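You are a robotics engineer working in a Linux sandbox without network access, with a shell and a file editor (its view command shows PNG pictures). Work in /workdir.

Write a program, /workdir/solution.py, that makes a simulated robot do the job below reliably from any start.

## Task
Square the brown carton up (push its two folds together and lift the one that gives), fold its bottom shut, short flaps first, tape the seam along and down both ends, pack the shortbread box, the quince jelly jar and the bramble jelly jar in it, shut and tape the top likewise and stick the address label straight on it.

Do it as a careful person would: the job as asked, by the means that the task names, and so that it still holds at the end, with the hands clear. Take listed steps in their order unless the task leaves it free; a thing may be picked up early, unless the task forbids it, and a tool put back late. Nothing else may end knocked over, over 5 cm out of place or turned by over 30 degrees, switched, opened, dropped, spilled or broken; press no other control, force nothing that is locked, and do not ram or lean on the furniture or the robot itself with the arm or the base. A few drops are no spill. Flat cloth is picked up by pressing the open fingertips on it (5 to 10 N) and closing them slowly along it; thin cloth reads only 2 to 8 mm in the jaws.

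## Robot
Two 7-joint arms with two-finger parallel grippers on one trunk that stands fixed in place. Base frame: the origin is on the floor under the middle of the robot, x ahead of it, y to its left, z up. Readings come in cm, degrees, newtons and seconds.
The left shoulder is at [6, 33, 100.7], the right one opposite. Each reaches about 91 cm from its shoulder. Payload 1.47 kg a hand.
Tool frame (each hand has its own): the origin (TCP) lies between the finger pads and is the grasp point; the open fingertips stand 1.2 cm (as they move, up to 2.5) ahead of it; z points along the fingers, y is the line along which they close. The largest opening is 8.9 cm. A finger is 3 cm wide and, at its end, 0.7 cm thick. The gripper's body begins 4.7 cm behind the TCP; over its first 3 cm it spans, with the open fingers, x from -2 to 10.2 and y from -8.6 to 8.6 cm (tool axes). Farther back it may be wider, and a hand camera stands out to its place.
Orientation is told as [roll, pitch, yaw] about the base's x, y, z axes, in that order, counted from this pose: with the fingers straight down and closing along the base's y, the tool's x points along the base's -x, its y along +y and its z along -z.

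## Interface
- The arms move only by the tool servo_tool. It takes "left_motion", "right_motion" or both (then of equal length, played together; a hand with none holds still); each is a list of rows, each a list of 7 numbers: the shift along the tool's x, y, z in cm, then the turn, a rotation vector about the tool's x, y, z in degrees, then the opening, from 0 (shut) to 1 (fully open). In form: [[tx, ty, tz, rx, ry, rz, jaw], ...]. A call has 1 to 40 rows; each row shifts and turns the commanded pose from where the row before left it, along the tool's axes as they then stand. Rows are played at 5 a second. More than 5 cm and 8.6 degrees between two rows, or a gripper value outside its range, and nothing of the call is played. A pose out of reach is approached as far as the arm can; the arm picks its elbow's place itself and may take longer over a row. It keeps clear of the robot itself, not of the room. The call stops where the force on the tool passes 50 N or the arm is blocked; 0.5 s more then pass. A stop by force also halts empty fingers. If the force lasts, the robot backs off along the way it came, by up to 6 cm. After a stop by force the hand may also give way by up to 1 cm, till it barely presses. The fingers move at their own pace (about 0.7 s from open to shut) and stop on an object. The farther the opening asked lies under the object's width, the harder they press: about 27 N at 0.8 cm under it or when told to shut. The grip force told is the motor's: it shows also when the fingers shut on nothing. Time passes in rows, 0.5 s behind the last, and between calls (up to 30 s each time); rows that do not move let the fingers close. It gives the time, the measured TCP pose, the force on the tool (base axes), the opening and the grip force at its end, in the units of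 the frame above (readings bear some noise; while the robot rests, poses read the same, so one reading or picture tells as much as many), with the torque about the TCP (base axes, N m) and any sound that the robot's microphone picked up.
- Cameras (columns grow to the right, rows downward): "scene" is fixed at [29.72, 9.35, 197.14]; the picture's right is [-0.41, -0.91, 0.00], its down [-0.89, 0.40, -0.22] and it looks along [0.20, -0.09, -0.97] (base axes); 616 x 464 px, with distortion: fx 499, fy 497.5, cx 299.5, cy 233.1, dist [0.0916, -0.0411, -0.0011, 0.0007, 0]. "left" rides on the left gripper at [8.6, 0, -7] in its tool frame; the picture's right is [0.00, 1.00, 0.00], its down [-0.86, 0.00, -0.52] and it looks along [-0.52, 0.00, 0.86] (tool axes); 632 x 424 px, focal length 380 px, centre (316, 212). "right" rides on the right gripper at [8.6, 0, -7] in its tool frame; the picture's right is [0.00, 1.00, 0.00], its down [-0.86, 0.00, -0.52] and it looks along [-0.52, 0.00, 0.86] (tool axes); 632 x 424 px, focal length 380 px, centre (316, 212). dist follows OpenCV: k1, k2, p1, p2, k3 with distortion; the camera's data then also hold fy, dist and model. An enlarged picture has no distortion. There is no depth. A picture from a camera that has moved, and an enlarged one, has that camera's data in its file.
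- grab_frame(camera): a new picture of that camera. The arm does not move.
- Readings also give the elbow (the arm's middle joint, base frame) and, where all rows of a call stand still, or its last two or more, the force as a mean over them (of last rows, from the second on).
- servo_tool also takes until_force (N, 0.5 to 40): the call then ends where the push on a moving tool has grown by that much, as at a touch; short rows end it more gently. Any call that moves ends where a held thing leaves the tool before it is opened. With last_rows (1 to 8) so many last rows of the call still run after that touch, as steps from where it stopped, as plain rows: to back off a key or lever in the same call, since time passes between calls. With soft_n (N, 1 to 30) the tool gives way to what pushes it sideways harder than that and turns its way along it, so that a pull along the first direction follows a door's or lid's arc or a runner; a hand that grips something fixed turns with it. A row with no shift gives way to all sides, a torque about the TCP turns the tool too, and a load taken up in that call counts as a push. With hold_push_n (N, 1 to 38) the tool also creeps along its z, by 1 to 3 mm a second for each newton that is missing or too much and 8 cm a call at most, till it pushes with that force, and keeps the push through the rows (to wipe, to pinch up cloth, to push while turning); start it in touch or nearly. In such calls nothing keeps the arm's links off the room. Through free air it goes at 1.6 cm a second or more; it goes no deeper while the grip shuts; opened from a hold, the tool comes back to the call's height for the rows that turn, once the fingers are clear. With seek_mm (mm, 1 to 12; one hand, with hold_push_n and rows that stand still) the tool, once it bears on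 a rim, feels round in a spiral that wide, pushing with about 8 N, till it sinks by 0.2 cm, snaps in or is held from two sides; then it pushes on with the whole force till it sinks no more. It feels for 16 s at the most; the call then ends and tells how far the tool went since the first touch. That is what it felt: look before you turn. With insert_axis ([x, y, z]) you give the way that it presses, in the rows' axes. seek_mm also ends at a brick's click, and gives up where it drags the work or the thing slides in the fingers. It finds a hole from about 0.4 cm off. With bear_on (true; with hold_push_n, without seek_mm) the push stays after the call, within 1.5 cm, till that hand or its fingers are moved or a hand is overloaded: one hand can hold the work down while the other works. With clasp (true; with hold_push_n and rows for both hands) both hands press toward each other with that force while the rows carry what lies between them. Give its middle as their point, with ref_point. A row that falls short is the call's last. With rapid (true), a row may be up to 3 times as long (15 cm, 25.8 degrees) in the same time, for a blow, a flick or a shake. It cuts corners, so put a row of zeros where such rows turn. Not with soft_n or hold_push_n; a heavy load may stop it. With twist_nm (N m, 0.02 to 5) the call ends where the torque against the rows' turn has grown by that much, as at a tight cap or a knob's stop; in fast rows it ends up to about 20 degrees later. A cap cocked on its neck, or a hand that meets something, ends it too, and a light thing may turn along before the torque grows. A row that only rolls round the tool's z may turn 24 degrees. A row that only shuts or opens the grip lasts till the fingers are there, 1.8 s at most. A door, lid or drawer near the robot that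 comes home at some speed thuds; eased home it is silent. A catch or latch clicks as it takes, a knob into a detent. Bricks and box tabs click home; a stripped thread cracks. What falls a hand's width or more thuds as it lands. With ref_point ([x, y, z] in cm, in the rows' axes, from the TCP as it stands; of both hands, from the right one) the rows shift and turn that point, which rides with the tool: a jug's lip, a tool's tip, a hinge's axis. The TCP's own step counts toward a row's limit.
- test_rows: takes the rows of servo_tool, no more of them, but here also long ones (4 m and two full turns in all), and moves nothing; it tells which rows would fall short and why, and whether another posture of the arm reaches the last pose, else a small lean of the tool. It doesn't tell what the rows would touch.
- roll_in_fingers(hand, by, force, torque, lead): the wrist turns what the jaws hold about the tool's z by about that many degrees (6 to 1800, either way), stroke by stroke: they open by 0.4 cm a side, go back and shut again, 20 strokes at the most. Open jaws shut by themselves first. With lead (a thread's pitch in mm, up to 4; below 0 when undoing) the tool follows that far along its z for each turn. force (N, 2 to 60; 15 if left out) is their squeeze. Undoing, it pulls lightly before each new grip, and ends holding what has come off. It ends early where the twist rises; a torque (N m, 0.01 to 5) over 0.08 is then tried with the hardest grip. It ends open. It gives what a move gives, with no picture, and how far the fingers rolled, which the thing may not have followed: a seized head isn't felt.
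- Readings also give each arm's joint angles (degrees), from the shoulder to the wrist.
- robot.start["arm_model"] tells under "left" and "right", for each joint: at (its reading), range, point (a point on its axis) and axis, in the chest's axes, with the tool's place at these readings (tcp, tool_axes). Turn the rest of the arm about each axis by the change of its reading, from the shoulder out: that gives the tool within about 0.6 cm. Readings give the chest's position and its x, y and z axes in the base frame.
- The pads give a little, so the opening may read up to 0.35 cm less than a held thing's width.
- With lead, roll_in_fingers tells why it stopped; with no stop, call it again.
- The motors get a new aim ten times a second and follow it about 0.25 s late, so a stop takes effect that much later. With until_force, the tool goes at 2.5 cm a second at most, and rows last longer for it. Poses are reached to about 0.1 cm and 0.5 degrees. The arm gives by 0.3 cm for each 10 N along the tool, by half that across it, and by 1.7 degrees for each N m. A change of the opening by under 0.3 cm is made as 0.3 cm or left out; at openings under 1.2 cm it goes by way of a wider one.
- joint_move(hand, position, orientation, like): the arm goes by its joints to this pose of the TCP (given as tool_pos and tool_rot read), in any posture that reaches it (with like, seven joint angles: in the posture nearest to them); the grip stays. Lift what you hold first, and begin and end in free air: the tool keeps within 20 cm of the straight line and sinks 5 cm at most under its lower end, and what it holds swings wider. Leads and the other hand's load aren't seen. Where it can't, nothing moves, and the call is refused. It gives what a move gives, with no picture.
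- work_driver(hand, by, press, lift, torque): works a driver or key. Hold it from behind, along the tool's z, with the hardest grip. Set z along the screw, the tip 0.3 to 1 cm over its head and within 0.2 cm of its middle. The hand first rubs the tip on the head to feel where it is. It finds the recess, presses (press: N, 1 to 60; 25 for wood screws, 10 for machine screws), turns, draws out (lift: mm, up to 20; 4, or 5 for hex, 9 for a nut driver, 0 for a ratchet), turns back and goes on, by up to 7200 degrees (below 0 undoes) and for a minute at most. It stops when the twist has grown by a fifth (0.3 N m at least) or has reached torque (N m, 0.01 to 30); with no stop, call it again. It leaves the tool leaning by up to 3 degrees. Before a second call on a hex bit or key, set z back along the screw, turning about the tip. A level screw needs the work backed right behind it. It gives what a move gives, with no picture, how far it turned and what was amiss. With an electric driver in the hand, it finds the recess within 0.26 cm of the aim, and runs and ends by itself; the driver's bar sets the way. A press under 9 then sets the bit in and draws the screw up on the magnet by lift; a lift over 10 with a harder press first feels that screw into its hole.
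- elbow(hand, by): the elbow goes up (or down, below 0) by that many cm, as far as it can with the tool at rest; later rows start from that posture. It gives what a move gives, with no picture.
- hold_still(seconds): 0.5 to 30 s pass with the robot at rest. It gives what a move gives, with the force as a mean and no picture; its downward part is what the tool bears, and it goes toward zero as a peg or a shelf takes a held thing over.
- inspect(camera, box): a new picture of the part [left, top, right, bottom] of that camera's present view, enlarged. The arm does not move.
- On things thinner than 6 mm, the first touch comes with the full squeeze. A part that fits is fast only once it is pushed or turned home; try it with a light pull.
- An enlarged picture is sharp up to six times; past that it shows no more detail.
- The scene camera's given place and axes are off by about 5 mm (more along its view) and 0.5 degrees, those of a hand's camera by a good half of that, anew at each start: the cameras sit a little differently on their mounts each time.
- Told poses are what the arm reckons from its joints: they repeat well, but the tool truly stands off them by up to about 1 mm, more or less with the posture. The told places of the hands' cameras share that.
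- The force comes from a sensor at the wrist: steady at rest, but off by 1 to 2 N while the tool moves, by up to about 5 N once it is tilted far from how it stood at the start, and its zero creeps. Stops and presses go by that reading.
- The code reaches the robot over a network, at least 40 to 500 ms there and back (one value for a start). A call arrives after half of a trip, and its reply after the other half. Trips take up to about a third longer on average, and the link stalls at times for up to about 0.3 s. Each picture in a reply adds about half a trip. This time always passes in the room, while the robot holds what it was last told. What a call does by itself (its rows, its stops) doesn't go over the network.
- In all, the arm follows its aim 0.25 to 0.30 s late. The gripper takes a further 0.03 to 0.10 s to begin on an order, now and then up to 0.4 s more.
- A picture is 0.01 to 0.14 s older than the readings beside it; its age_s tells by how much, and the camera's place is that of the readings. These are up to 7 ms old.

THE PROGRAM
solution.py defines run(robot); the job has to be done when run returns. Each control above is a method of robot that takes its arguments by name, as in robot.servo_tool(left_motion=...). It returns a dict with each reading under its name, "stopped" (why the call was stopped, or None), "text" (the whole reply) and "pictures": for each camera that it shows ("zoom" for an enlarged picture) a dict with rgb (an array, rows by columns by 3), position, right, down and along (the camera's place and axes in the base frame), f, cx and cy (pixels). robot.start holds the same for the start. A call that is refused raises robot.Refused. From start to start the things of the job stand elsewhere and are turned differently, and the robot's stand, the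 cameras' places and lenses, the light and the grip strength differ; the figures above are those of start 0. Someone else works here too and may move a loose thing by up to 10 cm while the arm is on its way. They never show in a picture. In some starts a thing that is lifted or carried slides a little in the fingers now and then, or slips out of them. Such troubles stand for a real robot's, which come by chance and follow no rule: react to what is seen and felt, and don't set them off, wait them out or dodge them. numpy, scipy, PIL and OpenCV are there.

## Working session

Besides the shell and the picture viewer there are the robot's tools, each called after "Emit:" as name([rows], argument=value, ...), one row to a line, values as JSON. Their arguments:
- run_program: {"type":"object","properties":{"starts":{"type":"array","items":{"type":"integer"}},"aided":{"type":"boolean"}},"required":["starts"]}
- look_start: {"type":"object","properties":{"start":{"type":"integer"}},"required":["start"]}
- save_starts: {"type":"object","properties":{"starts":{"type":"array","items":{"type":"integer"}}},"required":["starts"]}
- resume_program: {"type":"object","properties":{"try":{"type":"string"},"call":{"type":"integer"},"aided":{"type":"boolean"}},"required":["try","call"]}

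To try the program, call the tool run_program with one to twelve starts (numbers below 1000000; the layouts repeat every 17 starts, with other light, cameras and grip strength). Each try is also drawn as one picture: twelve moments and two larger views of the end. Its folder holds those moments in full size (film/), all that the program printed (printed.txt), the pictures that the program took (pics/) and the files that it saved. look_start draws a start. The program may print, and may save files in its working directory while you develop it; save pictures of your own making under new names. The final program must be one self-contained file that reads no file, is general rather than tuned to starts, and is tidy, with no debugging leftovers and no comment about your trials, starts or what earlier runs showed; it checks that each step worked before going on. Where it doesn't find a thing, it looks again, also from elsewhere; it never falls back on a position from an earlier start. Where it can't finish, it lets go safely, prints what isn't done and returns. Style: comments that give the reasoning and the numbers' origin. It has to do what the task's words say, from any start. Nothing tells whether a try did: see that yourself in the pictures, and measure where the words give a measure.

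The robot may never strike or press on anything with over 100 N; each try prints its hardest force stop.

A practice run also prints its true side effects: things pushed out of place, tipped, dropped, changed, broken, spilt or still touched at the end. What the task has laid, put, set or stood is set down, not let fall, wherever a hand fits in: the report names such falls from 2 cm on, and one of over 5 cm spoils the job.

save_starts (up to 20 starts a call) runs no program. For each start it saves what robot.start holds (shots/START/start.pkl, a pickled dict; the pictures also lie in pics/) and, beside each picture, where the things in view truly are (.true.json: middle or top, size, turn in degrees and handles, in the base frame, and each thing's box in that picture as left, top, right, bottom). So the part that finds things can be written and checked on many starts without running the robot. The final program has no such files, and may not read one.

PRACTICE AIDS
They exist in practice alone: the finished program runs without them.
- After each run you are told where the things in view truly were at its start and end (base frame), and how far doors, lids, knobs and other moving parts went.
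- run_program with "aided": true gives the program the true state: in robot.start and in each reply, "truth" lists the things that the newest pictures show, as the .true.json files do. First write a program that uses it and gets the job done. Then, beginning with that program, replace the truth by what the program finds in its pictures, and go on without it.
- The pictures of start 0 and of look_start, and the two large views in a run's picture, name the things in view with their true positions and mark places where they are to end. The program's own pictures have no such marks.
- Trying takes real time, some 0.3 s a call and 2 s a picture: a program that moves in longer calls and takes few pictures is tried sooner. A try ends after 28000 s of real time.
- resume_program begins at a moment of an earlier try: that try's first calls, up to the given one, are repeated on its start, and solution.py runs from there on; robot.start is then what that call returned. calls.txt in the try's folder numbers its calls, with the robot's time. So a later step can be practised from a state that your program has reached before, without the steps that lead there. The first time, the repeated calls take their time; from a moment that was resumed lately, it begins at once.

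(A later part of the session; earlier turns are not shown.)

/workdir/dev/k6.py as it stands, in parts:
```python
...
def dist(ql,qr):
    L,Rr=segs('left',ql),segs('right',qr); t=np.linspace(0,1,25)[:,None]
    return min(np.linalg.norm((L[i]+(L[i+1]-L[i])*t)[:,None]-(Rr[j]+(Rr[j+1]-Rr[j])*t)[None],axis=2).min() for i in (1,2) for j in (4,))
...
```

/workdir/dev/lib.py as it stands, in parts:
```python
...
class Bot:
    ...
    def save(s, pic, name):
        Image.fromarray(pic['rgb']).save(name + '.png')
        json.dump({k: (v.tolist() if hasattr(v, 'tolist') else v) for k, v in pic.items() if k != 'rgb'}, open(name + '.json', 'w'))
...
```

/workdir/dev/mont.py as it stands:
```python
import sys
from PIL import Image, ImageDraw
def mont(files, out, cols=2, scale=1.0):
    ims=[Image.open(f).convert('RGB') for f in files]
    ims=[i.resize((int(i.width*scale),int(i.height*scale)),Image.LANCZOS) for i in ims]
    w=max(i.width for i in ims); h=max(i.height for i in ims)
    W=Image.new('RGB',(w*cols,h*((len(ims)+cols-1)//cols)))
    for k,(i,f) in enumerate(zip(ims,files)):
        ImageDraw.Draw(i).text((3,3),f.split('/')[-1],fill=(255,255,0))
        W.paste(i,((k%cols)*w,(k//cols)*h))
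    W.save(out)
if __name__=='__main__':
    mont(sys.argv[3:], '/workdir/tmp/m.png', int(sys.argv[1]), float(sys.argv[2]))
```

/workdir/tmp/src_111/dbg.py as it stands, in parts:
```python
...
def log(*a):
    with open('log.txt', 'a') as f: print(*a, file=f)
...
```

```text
truly, at the end (base frame, cm): brown carton middle [67.8, 4.4, 78.7], turned -90.0 degrees; address label middle [58.7, 4.5, 83.5], turned -1.0 degrees; brown carton left top flap middle [61.7, 12.1, 82.9], turned to 89.8 degrees (shut 90.0, open 0.0); brown carton left wall middle [61.7, 15.1, 78.7], turned to 89.7 degrees (shut 90.0, open 0.0); label stand middle [68.4, -40.0, 77.7], turned -65.0 degrees; brown carton back top flap middle [58.5, 4.4, 83.3], turned to 90.1 degrees (shut 90.0, open 0.0); red tape gun middle [72.0, -23.9, 76.9], turned 4.0 degrees; brown carton front top flap middle [64.7, 4.4, 83.3], turned to 90.1 degrees (shut 90.0, open 0.0); brown carton right top flap middle [61.6, -3.2, 82.9], turned to 89.8 degrees (shut 90.0, open 0.0); brown carton right wall middle [61.5, -6.2, 78.7], turned to 89.7 degrees (shut 90.0, open 0.0); brown carton back wall middle [55.4, 4.5, 78.7], turned to 90.3 degrees (shut 90.0, open 0.0)
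truly, parts that move: brown carton back bottom flap turns from 90 (shut) to 0 (open) degrees: 0 at the start, 0 to 91.5 on the way, 90 at the end; brown carton left bottom flap turns from 90 (shut) to 0 (open) degrees: 0 at the start, 0 to 114.2 on the way, 89.6 at the end; brown carton back wall turns from 90 (shut) to 0 (open) degrees: 178 at the start, 45 to 178 on the way, 90.3 at the end; brown carton front bottom flap turns from 90 (shut) to 0 (open) degrees: 0 at the start, 0 to 90.5 on the way, 90 at the end; brown carton left wall turns from 90 (shut) to 0 (open) degrees: 2 at the start, 2 to 135 on the way, 89.7 at the end; brown carton back top flap turns from 90 (shut) to 0 (open) degrees: 0 at the start, -3.7 to 90.5 on the way, 90.1 at the end; brown carton left top flap turns from 90 (shut) to 0 (open) degrees: 0 at the start, -2.2 to 114.1 on the way, 89.8 at the end; brown carton front top flap turns from 90 (shut) to 0 (open) degrees: 0 at the start, -0.2 to 91.8 on the way, 90.1 at the end
The carton is packed, taped and labelled.

start 207: the program ran to its end; ended at 1296 s after 627 calls; force stops 0; side effects: none; picture: runs/114_start207/film.png
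truly, at the start (base frame, cm): brown carton middle [65.5, 6.9, 74.2], turned -107.0 degrees; shortbread box middle [72.4, 39.2, 76.2], turned 94.0 degrees; brown carton inside top [61.7, 8.0, 80.3], turned -107.0 degrees; quince jelly jar middle [64.6, 28.5, 77.0], turned -107.0 degrees; bramble jelly jar middle [76.4, 27.5, 77.0], turned -69.0 degrees; address label middle [65.5, -38.3, 81.5], turned -100.0 degrees; brown carton back bottom flap middle [54.6, -2.3, 75.0], turned to 0.0 degrees (shut 90.0, open 0.0); brown carton back wall middle [61.9, -4.6, 75.0], turned to 178.0 degrees (shut 90.0, open 0.0); brown carton front bottom flap middle [58.2, 9.1, 74.2], turned to 0.0 degrees (shut 90.0, open 0.0); brown carton back top flap middle [69.2, -6.8, 75.0], turned to 0.0 degrees (shut 90.0, open 0.0); brown carton left bottom flap middle [59.9, 13.3, 74.8], turned to 0.0 degrees (shut 90.0, open 0.0); brown carton left wall middle [66.8, 11.2, 74.8], turned to 2.0 degrees (shut 90.0, open 0.0); red tape gun middle [71.9, -23.8, 76.9], turned 5.0 degrees; brown carton front top flap middle [72.8, 4.6, 74.2], turned to 0.0 degrees (shut 90.0, open 0.0); brown carton left top flap middle [73.7, 9.0, 74.8], turned to 0.0 degrees (shut 90.0, open 0.0); label stand middle [68.1, -38.8, 77.7], turned -100.0 degrees
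truly, at the end (base frame, cm): brown carton middle [67.8, 4.6, 78.7], turned -90.0 degrees; address label middle [58.5, 4.5, 83.5], turned 0.0 degrees; brown carton left top flap middle [61.6, 12.2, 82.9], turned to 89.8 degrees (shut 90.0, open 0.0); brown carton left wall middle [61.6, 15.3, 78.7], turned to 89.7 degrees (shut 90.0, open 0.0); label stand middle [68.1, -38.8, 77.7], turned -100.0 degrees; brown carton back top flap middle [58.5, 4.6, 83.3], turned to 90.1 degrees (shut 90.0, open 0.0); red tape gun middle [72.0, -23.9, 76.9], turned 4.0 degrees; brown carton front top flap middle [64.7, 4.6, 83.3], turned to 90.1 degrees (shut 90.0, open 0.0); brown carton right top flap middle [61.6, -3.0, 82.9], turned to 89.8 degrees (shut 90.0, open 0.0); brown carton right wall middle [61.6, -6.1, 78.7], turned to 89.7 degrees (shut 90.0, open 0.0); brown carton back wall middle [55.4, 4.6, 78.7], turned to 90.3 degrees (shut 90.0, open 0.0)
truly, parts that move: brown carton back bottom flap turns from 90 (shut) to 0 (open) degrees: 0 at the start, -0.5 to 91 on the way, 90 at the end; brown carton back wall turns from 90 (shut) to 0 (open) degrees: 178 at the start, 45 to 178 on the way, 90.3 at the end; brown carton front bottom flap turns from 90 (shut) to 0 (open) degrees: 0 at the start, -0.5 to 90.5 on the way, 90 at the end; brown carton back top flap turns from 90 (shut) to 0 (open) degrees: 0 at the start, -3.1 to 90.4 on the way, 90.1 at the end; brown carton left bottom flap turns from 90 (shut) to 0 (open) degrees: 0 at the start, 0 to 114.5 on the way, 89.6 at the end; brown carton left wall turns from 90 (shut) to 0 (open) degrees: 2 at the start, 2 to 135 on the way, 89.7 at the end; brown carton front top flap turns from 90 (shut) to 0 (open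) degrees: 0 at the start, -0.3 to 91.8 on the way, 90.1 at the end; brown carton left top flap turns from 90 (shut) to 0 (open) degrees: 0 at the start, -3.1 to 114 on the way, 89.8 at the end
The carton is packed, taped and labelled.

start 208: the program ran to its end; ended at 1305 s after 656 calls; force stops 0; side effects: none; picture: runs/114_start208/film.png
truly, at the start (base frame, cm): brown carton middle [61.2, 10.4, 74.2], turned -94.0 degrees; shortbread box middle [66.1, 31.8, 76.2], turned 108.0 degrees; brown carton inside top [57.2, 10.7, 80.3], turned -94.0 degrees; quince jelly jar middle [80.0, 28.0, 77.0], turned -91.0 degrees; bramble jelly jar middle [63.0, 46.3, 77.0], turned 30.0 degrees; address label middle [70.8, -40.8, 81.5], turned -74.0 degrees; brown carton back bottom flap middle [52.6, -1.0, 75.0], turned to 0.0 degrees (shut 90.0, open 0.0); brown carton back wall middle [60.3, -1.6, 75.0], turned to 178.0 degrees (shut 90.0, open 0.0); brown carton front bottom flap middle [53.5, 11.0, 74.2], turned to 0.0 degrees (shut 90.0, open 0.0); brown carton back top flap middle [67.9, -2.1, 75.0], turned to 0.0 degrees (shut 90.0, open 0.0); brown carton left bottom flap middle [54.3, 15.4, 74.8], turned to 0.0 degrees (shut 90.0, open 0.0); brown carton left wall middle [61.5, 14.9, 74.8], turned to 2.0 degrees (shut 90.0, open 0.0); brown carton front top flap middle [68.8, 9.8, 74.2], turned to 0.0 degrees (shut 90.0, open 0.0); red tape gun middle [71.9, -23.8, 76.9], turned 5.0 degrees; brown carton left top flap middle [68.7, 14.3, 74.8], turned to 0.0 degrees (shut 90.0, open 0.0)
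truly, at the end (base frame, cm): brown carton middle [67.9, 4.5, 78.7], turned -90.0 degrees; address label middle [58.8, 4.3, 83.5], turned 0.0 degrees; brown carton left top flap middle [61.7, 12.1, 82.9], turned to 89.7 degrees (shut 90.0, open 0.0); brown carton left wall middle [61.7, 15.2, 78.7], turned to 89.7 degrees (shut 90.0, open 0.0); brown carton back top flap middle [58.6, 4.5, 83.3], turned to 90.1 degrees (shut 90.0, open 0.0); label stand middle [73.4, -40.1, 77.7], turned -74.0 degrees; red tape gun middle [72.3, -23.9, 76.9], turned 5.0 degrees; brown carton front top flap middle [64.8, 4.5, 83.3], turned to 90.1 degrees (shut 90.0, open 0.0); brown carton right top flap middle [61.7, -3.1, 82.9], turned to 89.7 degrees (shut 90.0, open 0.0); brown carton right wall middle [61.6, -6.2, 78.7], turned to 89.7 degrees (shut 90.0, open 0.0); brown carton back wall middle [55.5, 4.5, 78.7], turned to 90.3 degrees (shut 90.0, open 0.0)
truly, parts that move: brown carton back bottom flap turns from 90 (shut) to 0 (open) degrees: 0 at the start, 0 to 91.6 on the way, 90 at the end; brown carton back wall turns from 90 (shut) to 0 (open) degrees: 178 at the start, 45 to 178 on the way, 90.3 at the end; brown carton front bottom flap turns from 90 (shut) to 0 (open) degrees: 0 at the start, 0 to 90.5 on the way, 90 at the end; brown carton back top flap turns from 90 (shut) to 0 (open) degrees: 0 at the start, -5.4 to 90.5 on the way, 90.1 at the end; brown carton left bottom flap turns from 90 (shut) to 0 (open) degrees: 0 at the start, 0 to 114.2 on the way, 89.6 at the end; brown carton left wall turns from 90 (shut) to 0 (open) degrees: 2 at the start, 2 to 135 on the way, 89.7 at the end; brown carton front top flap turns from 90 (shut) to 0 (open) degrees: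 0 at the start, 0 to 91.8 on the way, 90.1 at the end; brown carton left top flap turns from 90 (shut) to 0 (open) degrees: 0 at the start, -2.4 to 114.2 on the way, 89.7 at the end
The carton is packed, taped and labelled.

start 209: the program ran to its end; ended at 1374 s after 670 calls; force stops 0; side effects: none; picture: runs/114_start209/film.png
truly, at the start (base frame, cm): brown carton middle [65.4, -17.5, 74.2], turned -130.0 degrees; shortbread box middle [69.1, 5.6, 76.2], turned -119.0 degrees; brown carton inside top [62.4, -14.9, 80.3], turned -130.0 degrees; quince jelly jar middle [58.1, 1.5, 77.0], turned -50.0 degrees; bramble jelly jar middle [57.8, 17.1, 77.0], turned -154.0 degrees; address label middle [65.4, -68.9, 81.5], turned -94.0 degrees; brown carton right bottom flap middle [49.2, -25.4, 74.4], turned to -0.0 degrees (shut 90.0, open 0.0); brown carton back bottom flap middle [51.8, -21.7, 75.0], turned to 0.0 degrees (shut 90.0, open 0.0); brown carton right wall middle [54.7, -30.1, 74.4], turned to 2.0 degrees (shut 90.0, open 0.0); brown carton left bottom flap middle [62.8, -9.4, 74.8], turned to 0.0 degrees (shut 90.0, open 0.0); brown carton front bottom flap middle [59.5, -12.6, 74.2], turned to 0.0 degrees (shut 90.0, open 0.0); brown carton back wall middle [57.7, -26.6, 75.0], turned to 178.0 degrees (shut 90.0, open 0.0); brown carton right top flap middle [60.3, -34.8, 74.4], turned to -0.0 degrees (shut 90.0, open 0.0); brown carton back top flap middle [63.5, -31.6, 75.0], turned to 0.0 degrees (shut 90.0, open 0.0); brown carton left wall middle [68.3, -14.0, 74.8], turned to 2.0 degrees (shut 90.0, open 0.0)
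truly, at the end (base frame, cm): brown carton middle [67.8, -5.0, 78.7], turned -90.0 degrees; address label middle [58.6, -5.5, 83.5], turned 0.0 degrees; brown carton right top flap middle [61.6, -12.7, 82.9], turned to 89.8 degrees (shut 90.0, open 0.0); brown carton right wall middle [61.6, -15.7, 78.7], turned to 89.7 degrees (shut 90.0, open 0.0); brown carton back top flap middle [58.5, -5.1, 83.3], turned to 90.1 degrees (shut 90.0, open 0.0); brown carton front top flap middle [64.7, -5.0, 83.3], turned to 90.1 degrees (shut 90.0, open 0.0); brown carton left top flap middle [61.6, 2.6, 82.9], turned to 89.8 degrees (shut 90.0, open 0.0); brown carton back wall middle [55.4, -5.1, 78.7], turned to 90.3 degrees (shut 90.0, open 0.0); brown carton left wall middle [61.6, 5.6, 78.7], turned to 89.7 degrees (shut 90.0, open 0.0); red tape gun middle [71.9, -54.1, 76.9], turned 5.0 degrees
truly, parts that move: brown carton right bottom flap turns from 90 (shut) to 0 (open) degrees: -0 at the start, -0 to 113.6 on the way, 89.6 at the end; brown carton back bottom flap turns from 90 (shut) to 0 (open) degrees: 0 at the start, 0 to 91.5 on the way, 90 at the end; brown carton right wall turns from 90 (shut) to 0 (open) degrees: 2 at the start, 2 to 90.6 on the way, 89.7 at the end; brown carton left bottom flap turns from 90 (shut) to 0 (open) degrees: 0 at the start, 0 to 114.2 on the way, 89.6 at the end; brown carton front bottom flap turns from 90 (shut) to 0 (open) degrees: 0 at the start, 0 to 90.5 on the way, 90 at the end; brown carton back wall turns from 90 (shut) to 0 (open) degrees: 178 at the start, 45 to 178 on the way, 90.3 at the end; brown carton right top flap turns from 90 (shut) to 0 (open) degrees: -0 at the start, -1.7 to 115.1 on the way, 89.8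 at the end; brown carton back top flap turns from 90 (shut) to 0 (open) degrees: 0 at the start, -2.5 to 90.5 on the way, 90.1 at the end
The carton is packed, taped and labelled.

start 210: the program ran to its end; ended at 1379 s after 662 calls; force stops 0; side effects: none; picture: runs/114_start210/film.png
truly, at the start (base frame, cm): brown carton middle [66.4, 1.6, 74.2], turned -69.0 degrees; shortbread box middle [75.1, 32.3, 76.2], turned -120.0 degrees; brown carton inside top [62.7, 0.2, 80.3], turned -69.0 degrees; quince jelly jar middle [60.0, 21.8, 77.0], turned -177.0 degrees; bramble jelly jar middle [70.8, 19.6, 77.0], turned 42.0 degrees; address label middle [70.4, -46.1, 81.5], turned -116.0 degrees; brown carton back bottom flap middle [63.5, -12.3, 75.0], turned to 0.0 degrees (shut 90.0, open 0.0); brown carton right bottom flap middle [65.5, -16.4, 74.4], turned to -0.0 degrees (shut 90.0, open 0.0); brown carton front bottom flap middle [59.2, -1.1, 74.2], turned to 0.0 degrees (shut 90.0, open 0.0); brown carton left bottom flap middle [58.0, 3.2, 74.8], turned to 0.0 degrees (shut 90.0, open 0.0); brown carton back wall middle [70.6, -9.6, 75.0], turned to 178.0 degrees (shut 90.0, open 0.0); red tape gun middle [71.9, -28.8, 76.9], turned 5.0 degrees; brown carton left wall middle [64.8, 5.8, 74.8], turned to 2.0 degrees (shut 90.0, open 0.0)
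truly, at the end (base frame, cm): brown carton middle [68.0, -0.9, 78.7], turned -90.0 degrees; address label middle [58.9, -1.0, 83.5], turned 0.0 degrees; brown carton right top flap middle [61.8, -8.6, 82.9], turned to 89.8 degrees (shut 90.0, open 0.0); brown carton right wall middle [61.8, -11.6, 78.7], turned to 89.7 degrees (shut 90.0, open 0.0); brown carton left top flap middle [61.8, 6.7, 82.9], turned to 89.8 degrees (shut 90.0, open 0.0); red tape gun middle [71.8, -28.8, 76.9], turned 8.0 degrees; brown carton left wall middle [61.8, 9.7, 78.7], turned to 89.7 degrees (shut 90.0, open 0.0); brown carton back top flap middle [58.7, -1.0, 83.3], turned to 90.1 degrees (shut 90.0, open 0.0); label stand middle [72.9, -47.3, 77.7], turned -116.0 degrees; brown carton front top flap middle [64.9, -0.9, 83.3], turned to 90.1 degrees (shut 90.0, open 0.0); brown carton back wall middle [55.6, -1.0, 78.7], turned to 90.3 degrees (shut 90.0, open 0.0)
truly, parts that move: brown carton back bottom flap turns from 90 (shut) to 0 (open) degrees: 0 at the start, 0 to 91.4 on the way, 90 at the end; brown carton right bottom flap turns from 90 (shut) to 0 (open) degrees: -0 at the start, -0 to 113.9 on the way, 89.6 at the end; brown carton front bottom flap turns from 90 (shut) to 0 (open) degrees: 0 at the start, 0 to 90.5 on the way, 90 at the end; brown carton left bottom flap turns from 90 (shut) to 0 (open) degrees: 0 at the start, 0 to 114.2 on the way, 89.6 at the end; brown carton back wall turns from 90 (shut) to 0 (open) degrees: 178 at the start, 45 to 178 on the way, 90.3 at the end; brown carton left wall turns from 90 (shut) to 0 (open) degrees: 2 at the start, 2 to 135 on the way, 89.7 at the end; brown carton left top flap turns from 90 (shut) to 0 (open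) degrees: 0 at the start, -2.7 to 114.3 on the way, 89.8 at the end; brown carton back top flap turns from 90 (shut) to 0 (open) degrees: 0 at the start, -6.3 to 90.5 on the way, 90.1 at the end
The carton is packed, taped and labelled.

start 211: the program ran to its end; ended at 1475 s after 661 calls; force stops 0; side effects: none; picture: runs/114_start211/film.png
truly, at the start (base frame, cm): brown carton middle [61.8, 20.3, 74.2], turned -75.0 degrees; shortbread box middle [75.4, 40.4, 76.2], turned -26.0 degrees; brown carton inside top [58.0, 19.3, 80.3], turned -75.0 degrees; quince jelly jar middle [62.7, 39.0, 77.0], turned -6.0 degrees; bramble jelly jar middle [57.9, 55.7, 77.0], turned -175.0 degrees; address label middle [66.7, -32.0, 81.5], turned -125.0 degrees; brown carton back bottom flap middle [57.5, 6.8, 75.0], turned to 0.0 degrees (shut 90.0, open 0.0); brown carton back wall middle [64.9, 8.8, 75.0], turned to 178.0 degrees (shut 90.0, open 0.0); brown carton front bottom flap middle [54.4, 18.4, 74.2], turned to 0.0 degrees (shut 90.0, open 0.0); red tape gun middle [71.9, -13.8, 76.9], turned 5.0 degrees; brown carton left bottom flap middle [53.6, 22.8, 74.8], turned to 0.0 degrees (shut 90.0, open 0.0); brown carton back top flap middle [72.3, 10.8, 75.0], turned to 0.0 degrees (shut 90.0, open 0.0); brown carton left wall middle [60.6, 24.7, 74.8], turned to 2.0 degrees (shut 90.0, open 0.0); brown carton left top flap middle [67.6, 26.6, 74.8], turned to 0.0 degrees (shut 90.0, open 0.0); brown carton front top flap middle [69.2, 22.3, 74.2], turned to 0.0 degrees (shut 90.0, open 0.0); label stand middle [68.9, -33.5, 77.7], turned -125.0 degrees
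truly, at the end (base frame, cm): brown carton middle [67.8, 14.6, 78.7], turned -90.0 degrees; address label middle [58.6, 14.5, 83.5], turned -1.0 degrees; brown carton left top flap middle [61.6, 22.2, 82.9], turned to 89.7 degrees (shut 90.0, open 0.0); brown carton back top flap middle [58.5, 14.6, 83.3], turned to 90.1 degrees (shut 90.0, open 0.0); brown carton left wall middle [61.6, 25.3, 78.7], turned to 89.7 degrees (shut 90.0, open 0.0); brown carton front top flap middle [64.7, 14.6, 83.3], turned to 90.1 degrees (shut 90.0, open 0.0); brown carton back wall middle [55.4, 14.6, 78.7], turned to 90.3 degrees (shut 90.0, open 0.0); label stand middle [68.9, -33.5, 77.7], turned -125.0 degrees; brown carton right top flap middle [61.6, 7.0, 82.9], turned to 89.7 degrees (shut 90.0, open 0.0); brown carton right wall middle [61.6, 3.9, 78.7], turned to 89.7 degrees (shut 90.0, open 0.0); red tape gun middle [72.6, -13.9, 76.9], turned 5.0 degrees
truly, parts that move: brown carton back bottom flap turns from 90 (shut) to 0 (open) degrees: 0 at the start, 0 to 91.5 on the way, 90 at the end; brown carton back wall turns from 90 (shut) to 0 (open) degrees: 178 at the start, 45 to 178 on the way, 90.3 at the end; brown carton front bottom flap turns from 90 (shut) to 0 (open) degrees: 0 at the start, 0 to 90.5 on the way, 90 at the end; brown carton left bottom flap turns from 90 (shut) to 0 (open) degrees: 0 at the start, 0 to 114.3 on the way, 89.6 at the end; brown carton back top flap turns from 90 (shut) to 0 (open) degrees: 0 at the start, -4.9 to 90.5 on the way, 90.1 at the end; brown carton left wall turns from 90 (shut) to 0 (open) degrees: 2 at the start, 2 to 135 on the way, 89.7 at the end; brown carton left top flap turns from 90 (shut) to 0 (open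) degrees: 0 at the start, -3.2 to 114.5 on the way, 89.7 at the end; brown carton front top flap turns from 90 (shut) to 0 (open) degrees: 0 at the start, 0 to 92 on the way, 90.1 at the end
The carton is packed, taped and labelled.
```

```bash
cd /workdir; src/sm 114 | sed 's/s[36]@[0-9]* out of reach; //g' | cut -c1-420; cp -r src tmp/src_114; for d in runs/114_*; do grep -v "^truly" $d/printed.txt | head -3 | cut -c1-200; done; ls runs/114_start200/film; for d in runs/114_*; do grep -B0 "PIC.*tape_holds" $d/log.txt | tail -4 | awk '{printf "%s ", $3}'; echo; done
```

```text
200 (L13) 646 calls {'park': 4, 'place_flat': 1} | s3 snap; s6 snap
201 (L14) 684 calls {'park': 4, 'place_flat': 1} | s3 snap; s4@334 something was in the way [approach:583]; s6 snap
202 (L15) 642 calls {'park': 2, 'place_flat': 1} | s3 snap; s6 snap
203 (L16) 658 calls {'park': 4, 'place_flat': 1} | s3 snap; s6 snap
204 (L0) 634 calls {'park': 2, 'place_flat': 1} | s3 snap; s6 snap
205 (L1) 647 calls {'park': 2, 'place_flat': 1} | s3 snap; s6 snap
206 (L2) 633 calls {'park': 2, 'place_flat': 1} | s3 snap; s6 snap
207 (L3) 627 calls {'park': 2, 'place_flat': 1} | s3 snap; s6 snap
208 (L4) 656 calls {'park': 4, 'place_flat': 1} | s3 snap; s6 snap
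209 (L5) 670 calls {'park': 6, 'place_flat': 1} | s3 snap; s6 snap
210 (L6) 662 calls {'park': 4, 'place_flat': 2} | s3 snap; s6 snap+rip+snap+rip+snap+rip; s6 snap
211 (L7) 661 calls {'park': 2, 'place_flat': 1} | s3@186 the tape gun sits askew in the fingers [held_gun:1598]; s3 snap; s6 snap
The carton is packed, taped and labelled.
The carton is packed, taped and labelled.
The carton is packed, taped and labelled.
The carton is packed, taped and labelled.
The carton is packed, taped and labelled.
The carton is packed, taped and labelled.
The carton is packed, taped and labelled.
The carton is packed, taped and labelled.
The carton is packed, taped and labelled.
The carton is packed, taped and labelled.
The carton is packed, taped and labelled.
The carton is packed, taped and labelled.
00_0s.png
01_48s.png
02_80s.png
03_133s.png
04_219s.png
05_318s.png
06_494s.png
07_653s.png
08_807s.png
09_1002s.png
10_1172s.png
11_1432s.png
 v564_left  v567_right 
 v600_left  v603_right 
 v558_left  v561_right 
 v571_left  v574_right 
 v551_left  v554_right 
 v553_left  v556_right 
 v557_left  v560_right 
 v543_left  v546_right 
 v569_left  v572_right 
 v592_left  v595_right 
 v578_left  v581_right 
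 v577_left  v580_right 
```

```bash
cd /workdir; grep -n -B14 -A14 "snap, rip\|snap; rip\|snap.*rip" runs/114_start210/log.txt | grep -v FIT | cut -c1-200 | head -50; f=""; for d in runs/114_*; do p=$(grep "PIC.*label_sticks" $d/log.txt | tail -1 | awk '{print $3}'); f="$f $d/$p.png"; done; python dev/mont.py 4 0.6 $f
```

```text
664-527 [1126] hold:1673 L 63.2,-7.3,86.8 F 0,-1,0 w8.9 j 20,47,22,70,-13,57,-22
665-528 [1127] hold:1674 L 63.2,-7.3,85.0 F 0,-1,-0 w8.9 j 20,48,22,71,-14,55,-22
666-529 [1128] hold:1675 L 63.3,-7.4,84.9 F -2,1,5 w8.9 j 20,48,22,71,-14,54,-22
667-530 [1129] hold:1675 L 63.3,-7.4,84.9 F -4,3,11 w8.9 j 20,49,22,71,-14,54,-22
668-531 [1130] hold:1675 L 63.3,-7.4,84.9 F -6,4,16 w8.9 j 20,49,22,71,-14,54,-22
669-532 [1131] hold:1676 L 63.2,-7.4,84.9 F 4,-5,12 w8.9 j 20,48,22,73,-14,52,-22
670-533 [1132] hold:1677 L 63.2,-7.4,84.9 F 2,-4,16 w8.9 j 20,48,22,73,-14,52,-21
671-534 [1132] bear:1662 R 48.9,19.6,94.5 F -1,0,2 w2.2 j 97,60,-42,110,48,-52,-59
672-535 [1134] run_tape:1730 R 48.6,20.2,94.4 F -1,-1,1 w2.2 j 98,61,-42,108,50,-51,-61 heard: rip
673-536 [1137] run_tape:1731 R 46.7,23.8,88.6 F -2,2,-4 w2.2 j 100,74,-41,96,61,-49,-71
674-537 [1138] bear:1662 R 46.7,23.7,88.7 F -4,4,-4 w2.2 j 99,73,-41,96,60,-49,-71 heard: rip
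675-538 [1139] bear:1662 R 46.7,23.7,88.7 F -4,5,-4 w2.2 j 99,73,-41,96,60,-49,-70
676-539 [1140] run_tape:1735 R 46.8,23.6,87.7 F -4,5,-4 w2.2 j 99,75,-41,96,60,-50,-70
677-540 [1141] run_tape:1735 R 46.8,23.6,86.7 F -4,5,-3 w2.2 j 98,76,-40,94,61,-50,-70 heard: rip
678:541 [1144] run_tape:1740 R 49.1,19.4,94.3 F -1,-0,-4 w2.2 j 94,58,-37,109,47,-55,-46 heard: snap, rip, snap, rip, snap, rip
679-542 [1146] run_tape:1744 R 47.6,22.0,92.5 F -1,-0,-4 w2.2 j 96,64,-38,103,54,-52,-56
680-543 [1152] run_tape:1747 L 52.0,45.4,112.1 F 0,-0,-0 w8.9 j -24,-15,6,114,9,63,-21
681-544 [1156] run_tape:1748 R 57.8,2.8,114.4 F -1,-0,-4 w2.2 j 74,14,-37,129,14,-50,-11 heard: snap
682-545 [1159] return_gun:1625 R 66.0,-27.4,116.0 F -1,0,-4 w2.2 j 55,7,-54,135,-6,-50,9
683-546 [1168] return_gun:1628 R 59.5,-35.0,91.8 F -1,-1,-6 w2.2 j 8,53,-7,48,-9,115,157
684-547 [1170] return_gun:1628 R 65.4,-31.6,78.3 F -0,-0,-5 w2.2 j 4,38,-3,94,2,50,172
685-548 [1172] return_gun:1629 R 65.3,-31.4,77.2 F -1,-0,-2 w2.2 j 7,38,-7,97,5,45,170 stopped in row 6 (right hand): the force on the tool changed by as much as was asked; the commanded pose now lies
686-549 [1174] return_gun:1631 R 65.4,-31.6,77.2 F -1,-0,-0 w5.3 j 7,38,-7,97,5,46,170
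687-550 [1176] return_gun:1632 R 65.5,-31.6,99.3 F -1,-0,0 w5.3 j 9,25,-10,80,4,75,171
688-551 [1180] return_gun:1633 R 55.0,-31.0,106.0 F -0,-0,-0 w5.3 j -2,2,5,100,-0,78,2
689-552 [1184] find_gun:1469 R 61.4,-32.0,97.1 F -0,-0,-0 w5.3 j 14,17,-15,96,5,68,171
690-553 [1186] find_gun:1469 R 61.4,-32.0,97.1 F -1,0,-0 w8.9 j 14,17,-15,96,5,68,171
691-554 PIC v554_right find_gun:1470
```

View /workdir/tmp/m.png

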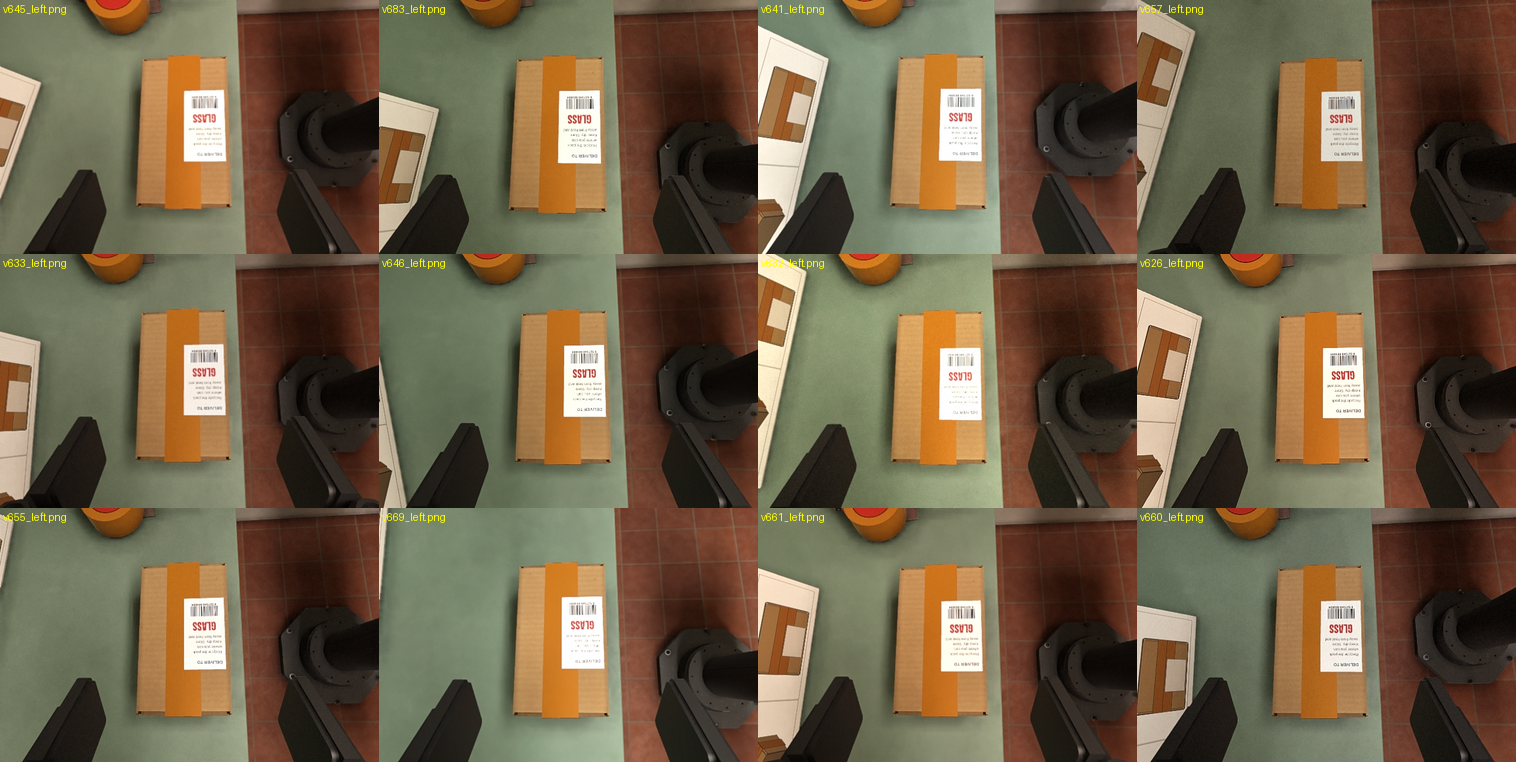

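```bash
cd /workdir; cat > dev/ends.py <<'EOF'
import sys, glob, re, numpy as np
from PIL import Image, ImageDraw
rows=[]
for d in sorted(glob.glob(f'runs/{sys.argv[1]}_*')):
    L=open(d+'/log.txt').read().split('===== ')
    pics=[]
    for st in ('3 ','6 '):
        t=[x for x in L if x.startswith(st)]
        p=re.findall(r'PIC (\S+) tape_holds', t[0])[-2:] if t else []
        pics+=p
    ims=[Image.open(f'{d}/{p}.png').crop((176,60,456,400)).resize((182,221)) for p in pics]
    rows.append((d.split('start')[1],ims))
W=Image.new('RGB',(182*8,221*((len(rows)+1)//2)))
for k,(n,ims) in enumerate(rows):
    for j,im in enumerate(ims): W.paste(im,((k%2*4+j)*182,k//2*221))
    ImageDraw.Draw(W).text((k%2*4*182+2,k//2*221+2),n,fill='yellow')
W.save('tmp/m.png')
EOF
python dev/ends.py 114
```

```text
(no output)
```

View /workdir/tmp/m.png

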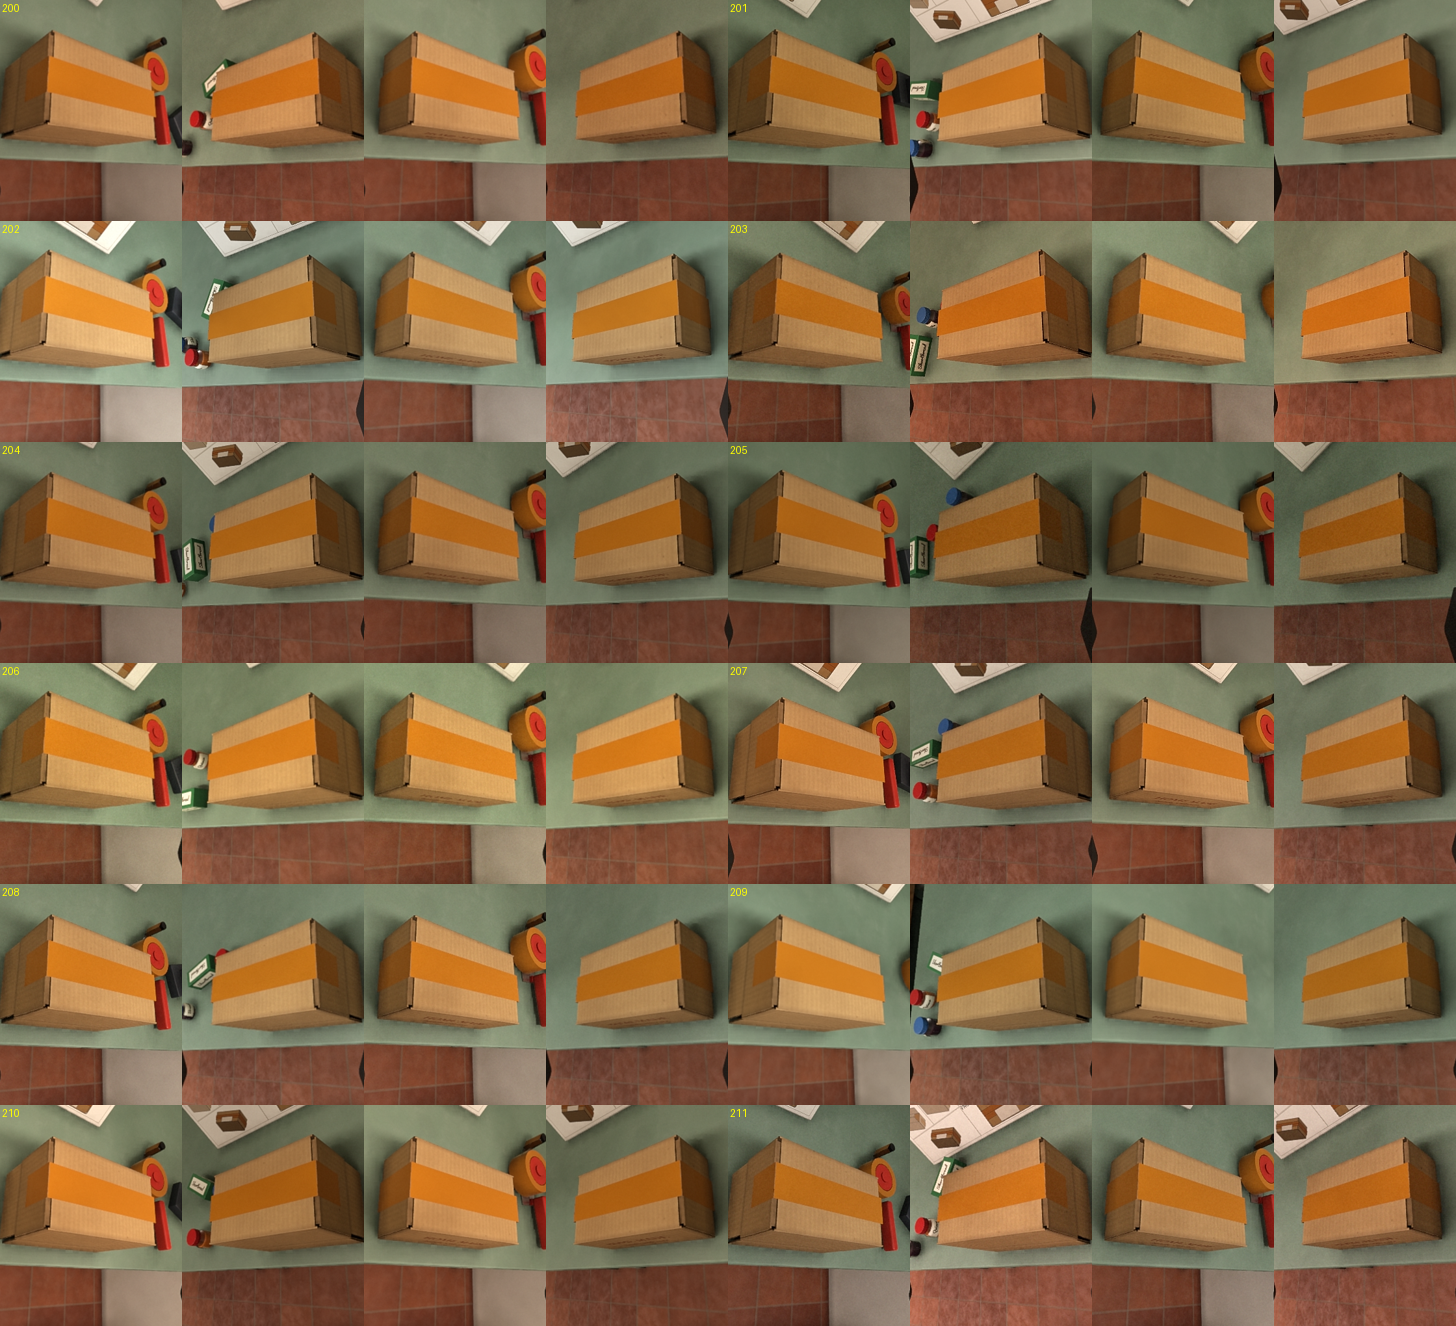

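```bash
cd /workdir; src/lg 114:201 325 350 | grep -v "FIT card" | cut -c1-190; echo; src/lg 114:211 176 200 | grep -v "FIT card" | cut -c1-170
```

```text
325 [668] is_packed:1116 L 54.2,-3.5,107.3 F -0,-0,-0 w8.9
326 PIC v326_left is_packed:1116
327 [671] is_packed:1116 L 55.1,31.1,106.0 F -0,-0,-0 w8.9
328 [672] go_over:995 L 55.1,31.1,106.0 F 0,-0,-0 w8.9
329 [675] go_over:996 L 71.9,32.2,100.0 F -0,-0,-0 w8.9
330 [677] go_over:997 L 73.2,32.0,88.3 F 0,-0,0 w8.9
331 PIC v331_left hover:1010
   FIT green lv3.0 [] -> [73.47, 31.82] 79.0 [] m0.99
332 [678] go_over:997 L 73.4,31.8,88.1 F -0,-0,-0 w8.9
333 [679] take:1083 L 73.4,31.8,86.1 F -0,-0,-1 w7.6
334 [683] take:1084 L 73.5,31.8,80.0 F -1,-0,2 w7.6 stopped in row 7 (left hand): the force on the tool changed by as much as was asked; the commanded pose now lies on the row's line, as far
!!  Setback something was in the way ['pack:1134', 'pick:1100', 'take:1084', 'approach:583']
335 [686] withdraw:867 L 70.9,31.8,101.8 F -0,-0,-1 w7.6
336 [688] withdraw:872 L 55.0,30.9,106.0 F -0,-0,-0 w7.6
337 [690] is_packed:1116 L 54.2,-3.6,107.3 F 0,-0,-1 w7.6
338 [692] is_packed:1116 L 54.2,-3.6,107.3 F -0,-0,-0 w8.9
339 PIC v339_left is_packed:1116
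340 [694] is_packed:1116 L 55.0,31.0,106.0 F -0,-0,-0 w8.9
341 [696] see_carton:788 L 43.6,8.1,109.6 F -0,-1,-1 w8.9
342 PIC v342_left see_carton:788
343 [698] see_carton:788 L 55.1,31.1,106.0 F 0,-0,-1 w8.9
344 [700] see_carton:788 R 43.7,-18.1,109.6 F 1,0,-1 w8.9
345 PIC v345_right see_carton:788
346 [703] see_carton:788 R 55.0,-31.0,106.0 F 0,0,0 w8.9
347 [705] go_over:995 L 55.0,31.0,106.0 F -0,-1,-0 w8.9
348 [708] go_over:996 L 71.9,31.9,100.0 F -0,-0,-0 w8.9
349 [710] go_over:997 L 73.5,31.8,88.3 F 0,-0,-0 w8.9
350 PIC v350_left hover:1010
   FIT green lv3.0 [] -> [68.91, 39.73] 76.8 [] m0.24

176 [390] see_carton:788 R 45.9,-1.8,109.6 F 1,0,0 w8.8
177 PIC v177_right see_carton:788
178 [393] see_carton:788 R 55.0,-31.0,105.9 F -0,-0,0 w8.8
179 [398] find_gun:1469 R 61.6,-16.2,97.0 F 0,-0,0 w8.8
180 PIC v180_right find_gun:1470
   FIT red lv5.0 [] -> [62.78, -16.33] 4.7 [] m1.00
181 [402] pick_gun:1579 R 65.7,-16.1,84.3 F 0,-0,0 w5.4
182 [406] pick_gun:1580 R 65.7,-16.1,77.3 F 0,-0,0 w5.4
183 [408] pick_gun:1581 R 65.7,-16.1,77.3 F 0,-0,-0 w2.2
184 PIC v184_right see_handle:1606
   HANDLE [2.72, -1.7, 8.7] None
185 [417] pick_gun:1587 R 69.5,-9.0,98.4 F 1,0,-4 w2.2
186 PIC v186_right see_handle:1606
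   HANDLE [-6.48, -1.39, 8.7] None
!!  Setback the tape gun sits askew in the fingers ['attempt:847', 'get_ready:1787', 'pick_gun:1588', 'held_gun:1598']
187 [420] stand_aside:758 L 47.9,61.6,111.1 F 0,-1,0 w8.8
188 [428] return_gun:1628 R 65.7,-15.8,78.3 F 0,-0,-2 w2.2
189 [430] return_gun:1629 R 65.7,-15.9,77.6 F 1,0,-2 w2.2 stopped in row 6 (right hand): the force on the tool changed by as much as was asked; the commanded pose now lie
190 [432] return_gun:1631 R 65.7,-16.0,77.6 F 0,-0,-0 w5.4
191 [434] return_gun:1632 R 65.7,-15.9,99.6 F 0,-0,0 w5.4
192 [438] return_gun:1633 R 55.0,-31.0,106.0 F 0,-0,-0 w5.4
193 [441] withdraw:872 L 55.0,31.1,106.0 F -0,-0,-0 w8.8
194 [444] see_carton:788 L 46.0,24.6,109.7 F -0,-1,1 w8.8
195 PIC v195_left see_carton:788
196 [447] see_carton:788 L 55.1,31.0,106.0 F 0,-1,0 w8.8
197 [449] see_carton:788 R 46.0,-1.6,109.7 F 1,0,0 w5.4
198 [450] see_carton:788 R 46.0,-1.7,109.7 F 1,0,0 w8.8
199 PIC v199_right see_carton:788
200 [453] see_carton:788 R 55.0,-31.0,106.0 F 0,-1,0 w8.9
```

```bash
cd /workdir; cat > tmp/moved.py <<'EOF'
import glob,re,math
n=0
for f in sorted(glob.glob('runs/*/log.txt')):
    t=open(f).read()
    if '===== 0' not in t or '===== 4' not in t: continue
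    n+=1
    def fits(p): return [(float(a),float(b)) for a,b,m in re.findall(r'FIT '+p+r'.*?-> \[(\S+), (\S+)\].* m(\S+)',t) if float(m)>.72]
    g=fits(r'red lv5.0'); l=fits(r'white lv7.5')
    out=[]
    if len(g)>1 and math.dist(g[0],g[1])>2: out.append(('gun',g[:2]))
    if len(l)>1 and math.dist(l[0],l[1])>2: out.append(('label',l[:2]))
    m=re.findall(r'!!  \w+ (the fingers missed the \w+|something was in the way|the \w+ hand lost|the tape gun sits)',t)
    if out or m: print(f[5:-8],out,[x.replace('the ','')[:22] for x in m])
print(n)
EOF
python tmp/moved.py | cut -c1-170
```

```text
066_start5 [] ['fingers missed quince']
074_start2 [('gun', [(62.54, -26.34), (78.65, -30.21)])] ['right hand lost']
075_start2 [('gun', [(62.54, -26.39), (78.31, -7.3)])] ['right hand lost']
080_start21 [] ['left hand lost', 'tape gun sits', 'tape gun sits']
080_start23 [] ['fingers missed quince']
081_start27 [] ['fingers missed quince']
081_start28 [] ['left hand lost']
081_start33 [] ['fingers missed quince', 'tape gun sits']
084_start0 [] ['fingers missed shortbr']
084_start26 [] ['fingers missed quince']
084_start29 [] ['fingers missed bramble']
084_start33 [] ['something was in way']
090_start110 [] ['left hand lost', 'left hand lost']
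090_start112 [] ['right hand lost', 'tape gun sits']
090_start113 [] ['fingers missed shortbr']
090_start114 [] ['something was in way']
090_start116 [] ['tape gun sits', 'tape gun sits']
090_start28 [] ['tape gun sits']
090_start5 [] ['fingers missed shortbr', 'right hand lost']
091_start112 [] ['tape gun sits']
091_start117 [] ['tape gun sits']
091_start119 [] ['fingers missed quince']
091_start120 [] ['tape gun sits', 'tape gun sits', 'tape gun sits', 'tape gun sits', 'tape gun sits', 'tape gun sits', 'tape gun sits']
091_start123 [] ['right hand lost']
091_start125 [] ['tape gun sits', 'left hand lost']
091_start5 [] ['left hand lost']
105_start117 [] ['fingers missed quince', 'right hand lost']
107_start126 [] ['left hand lost']
108_start134 [] ['tape gun sits', 'left hand lost']
114_start201 [] ['something was in way']
114_start211 [] ['tape gun sits']
76
```

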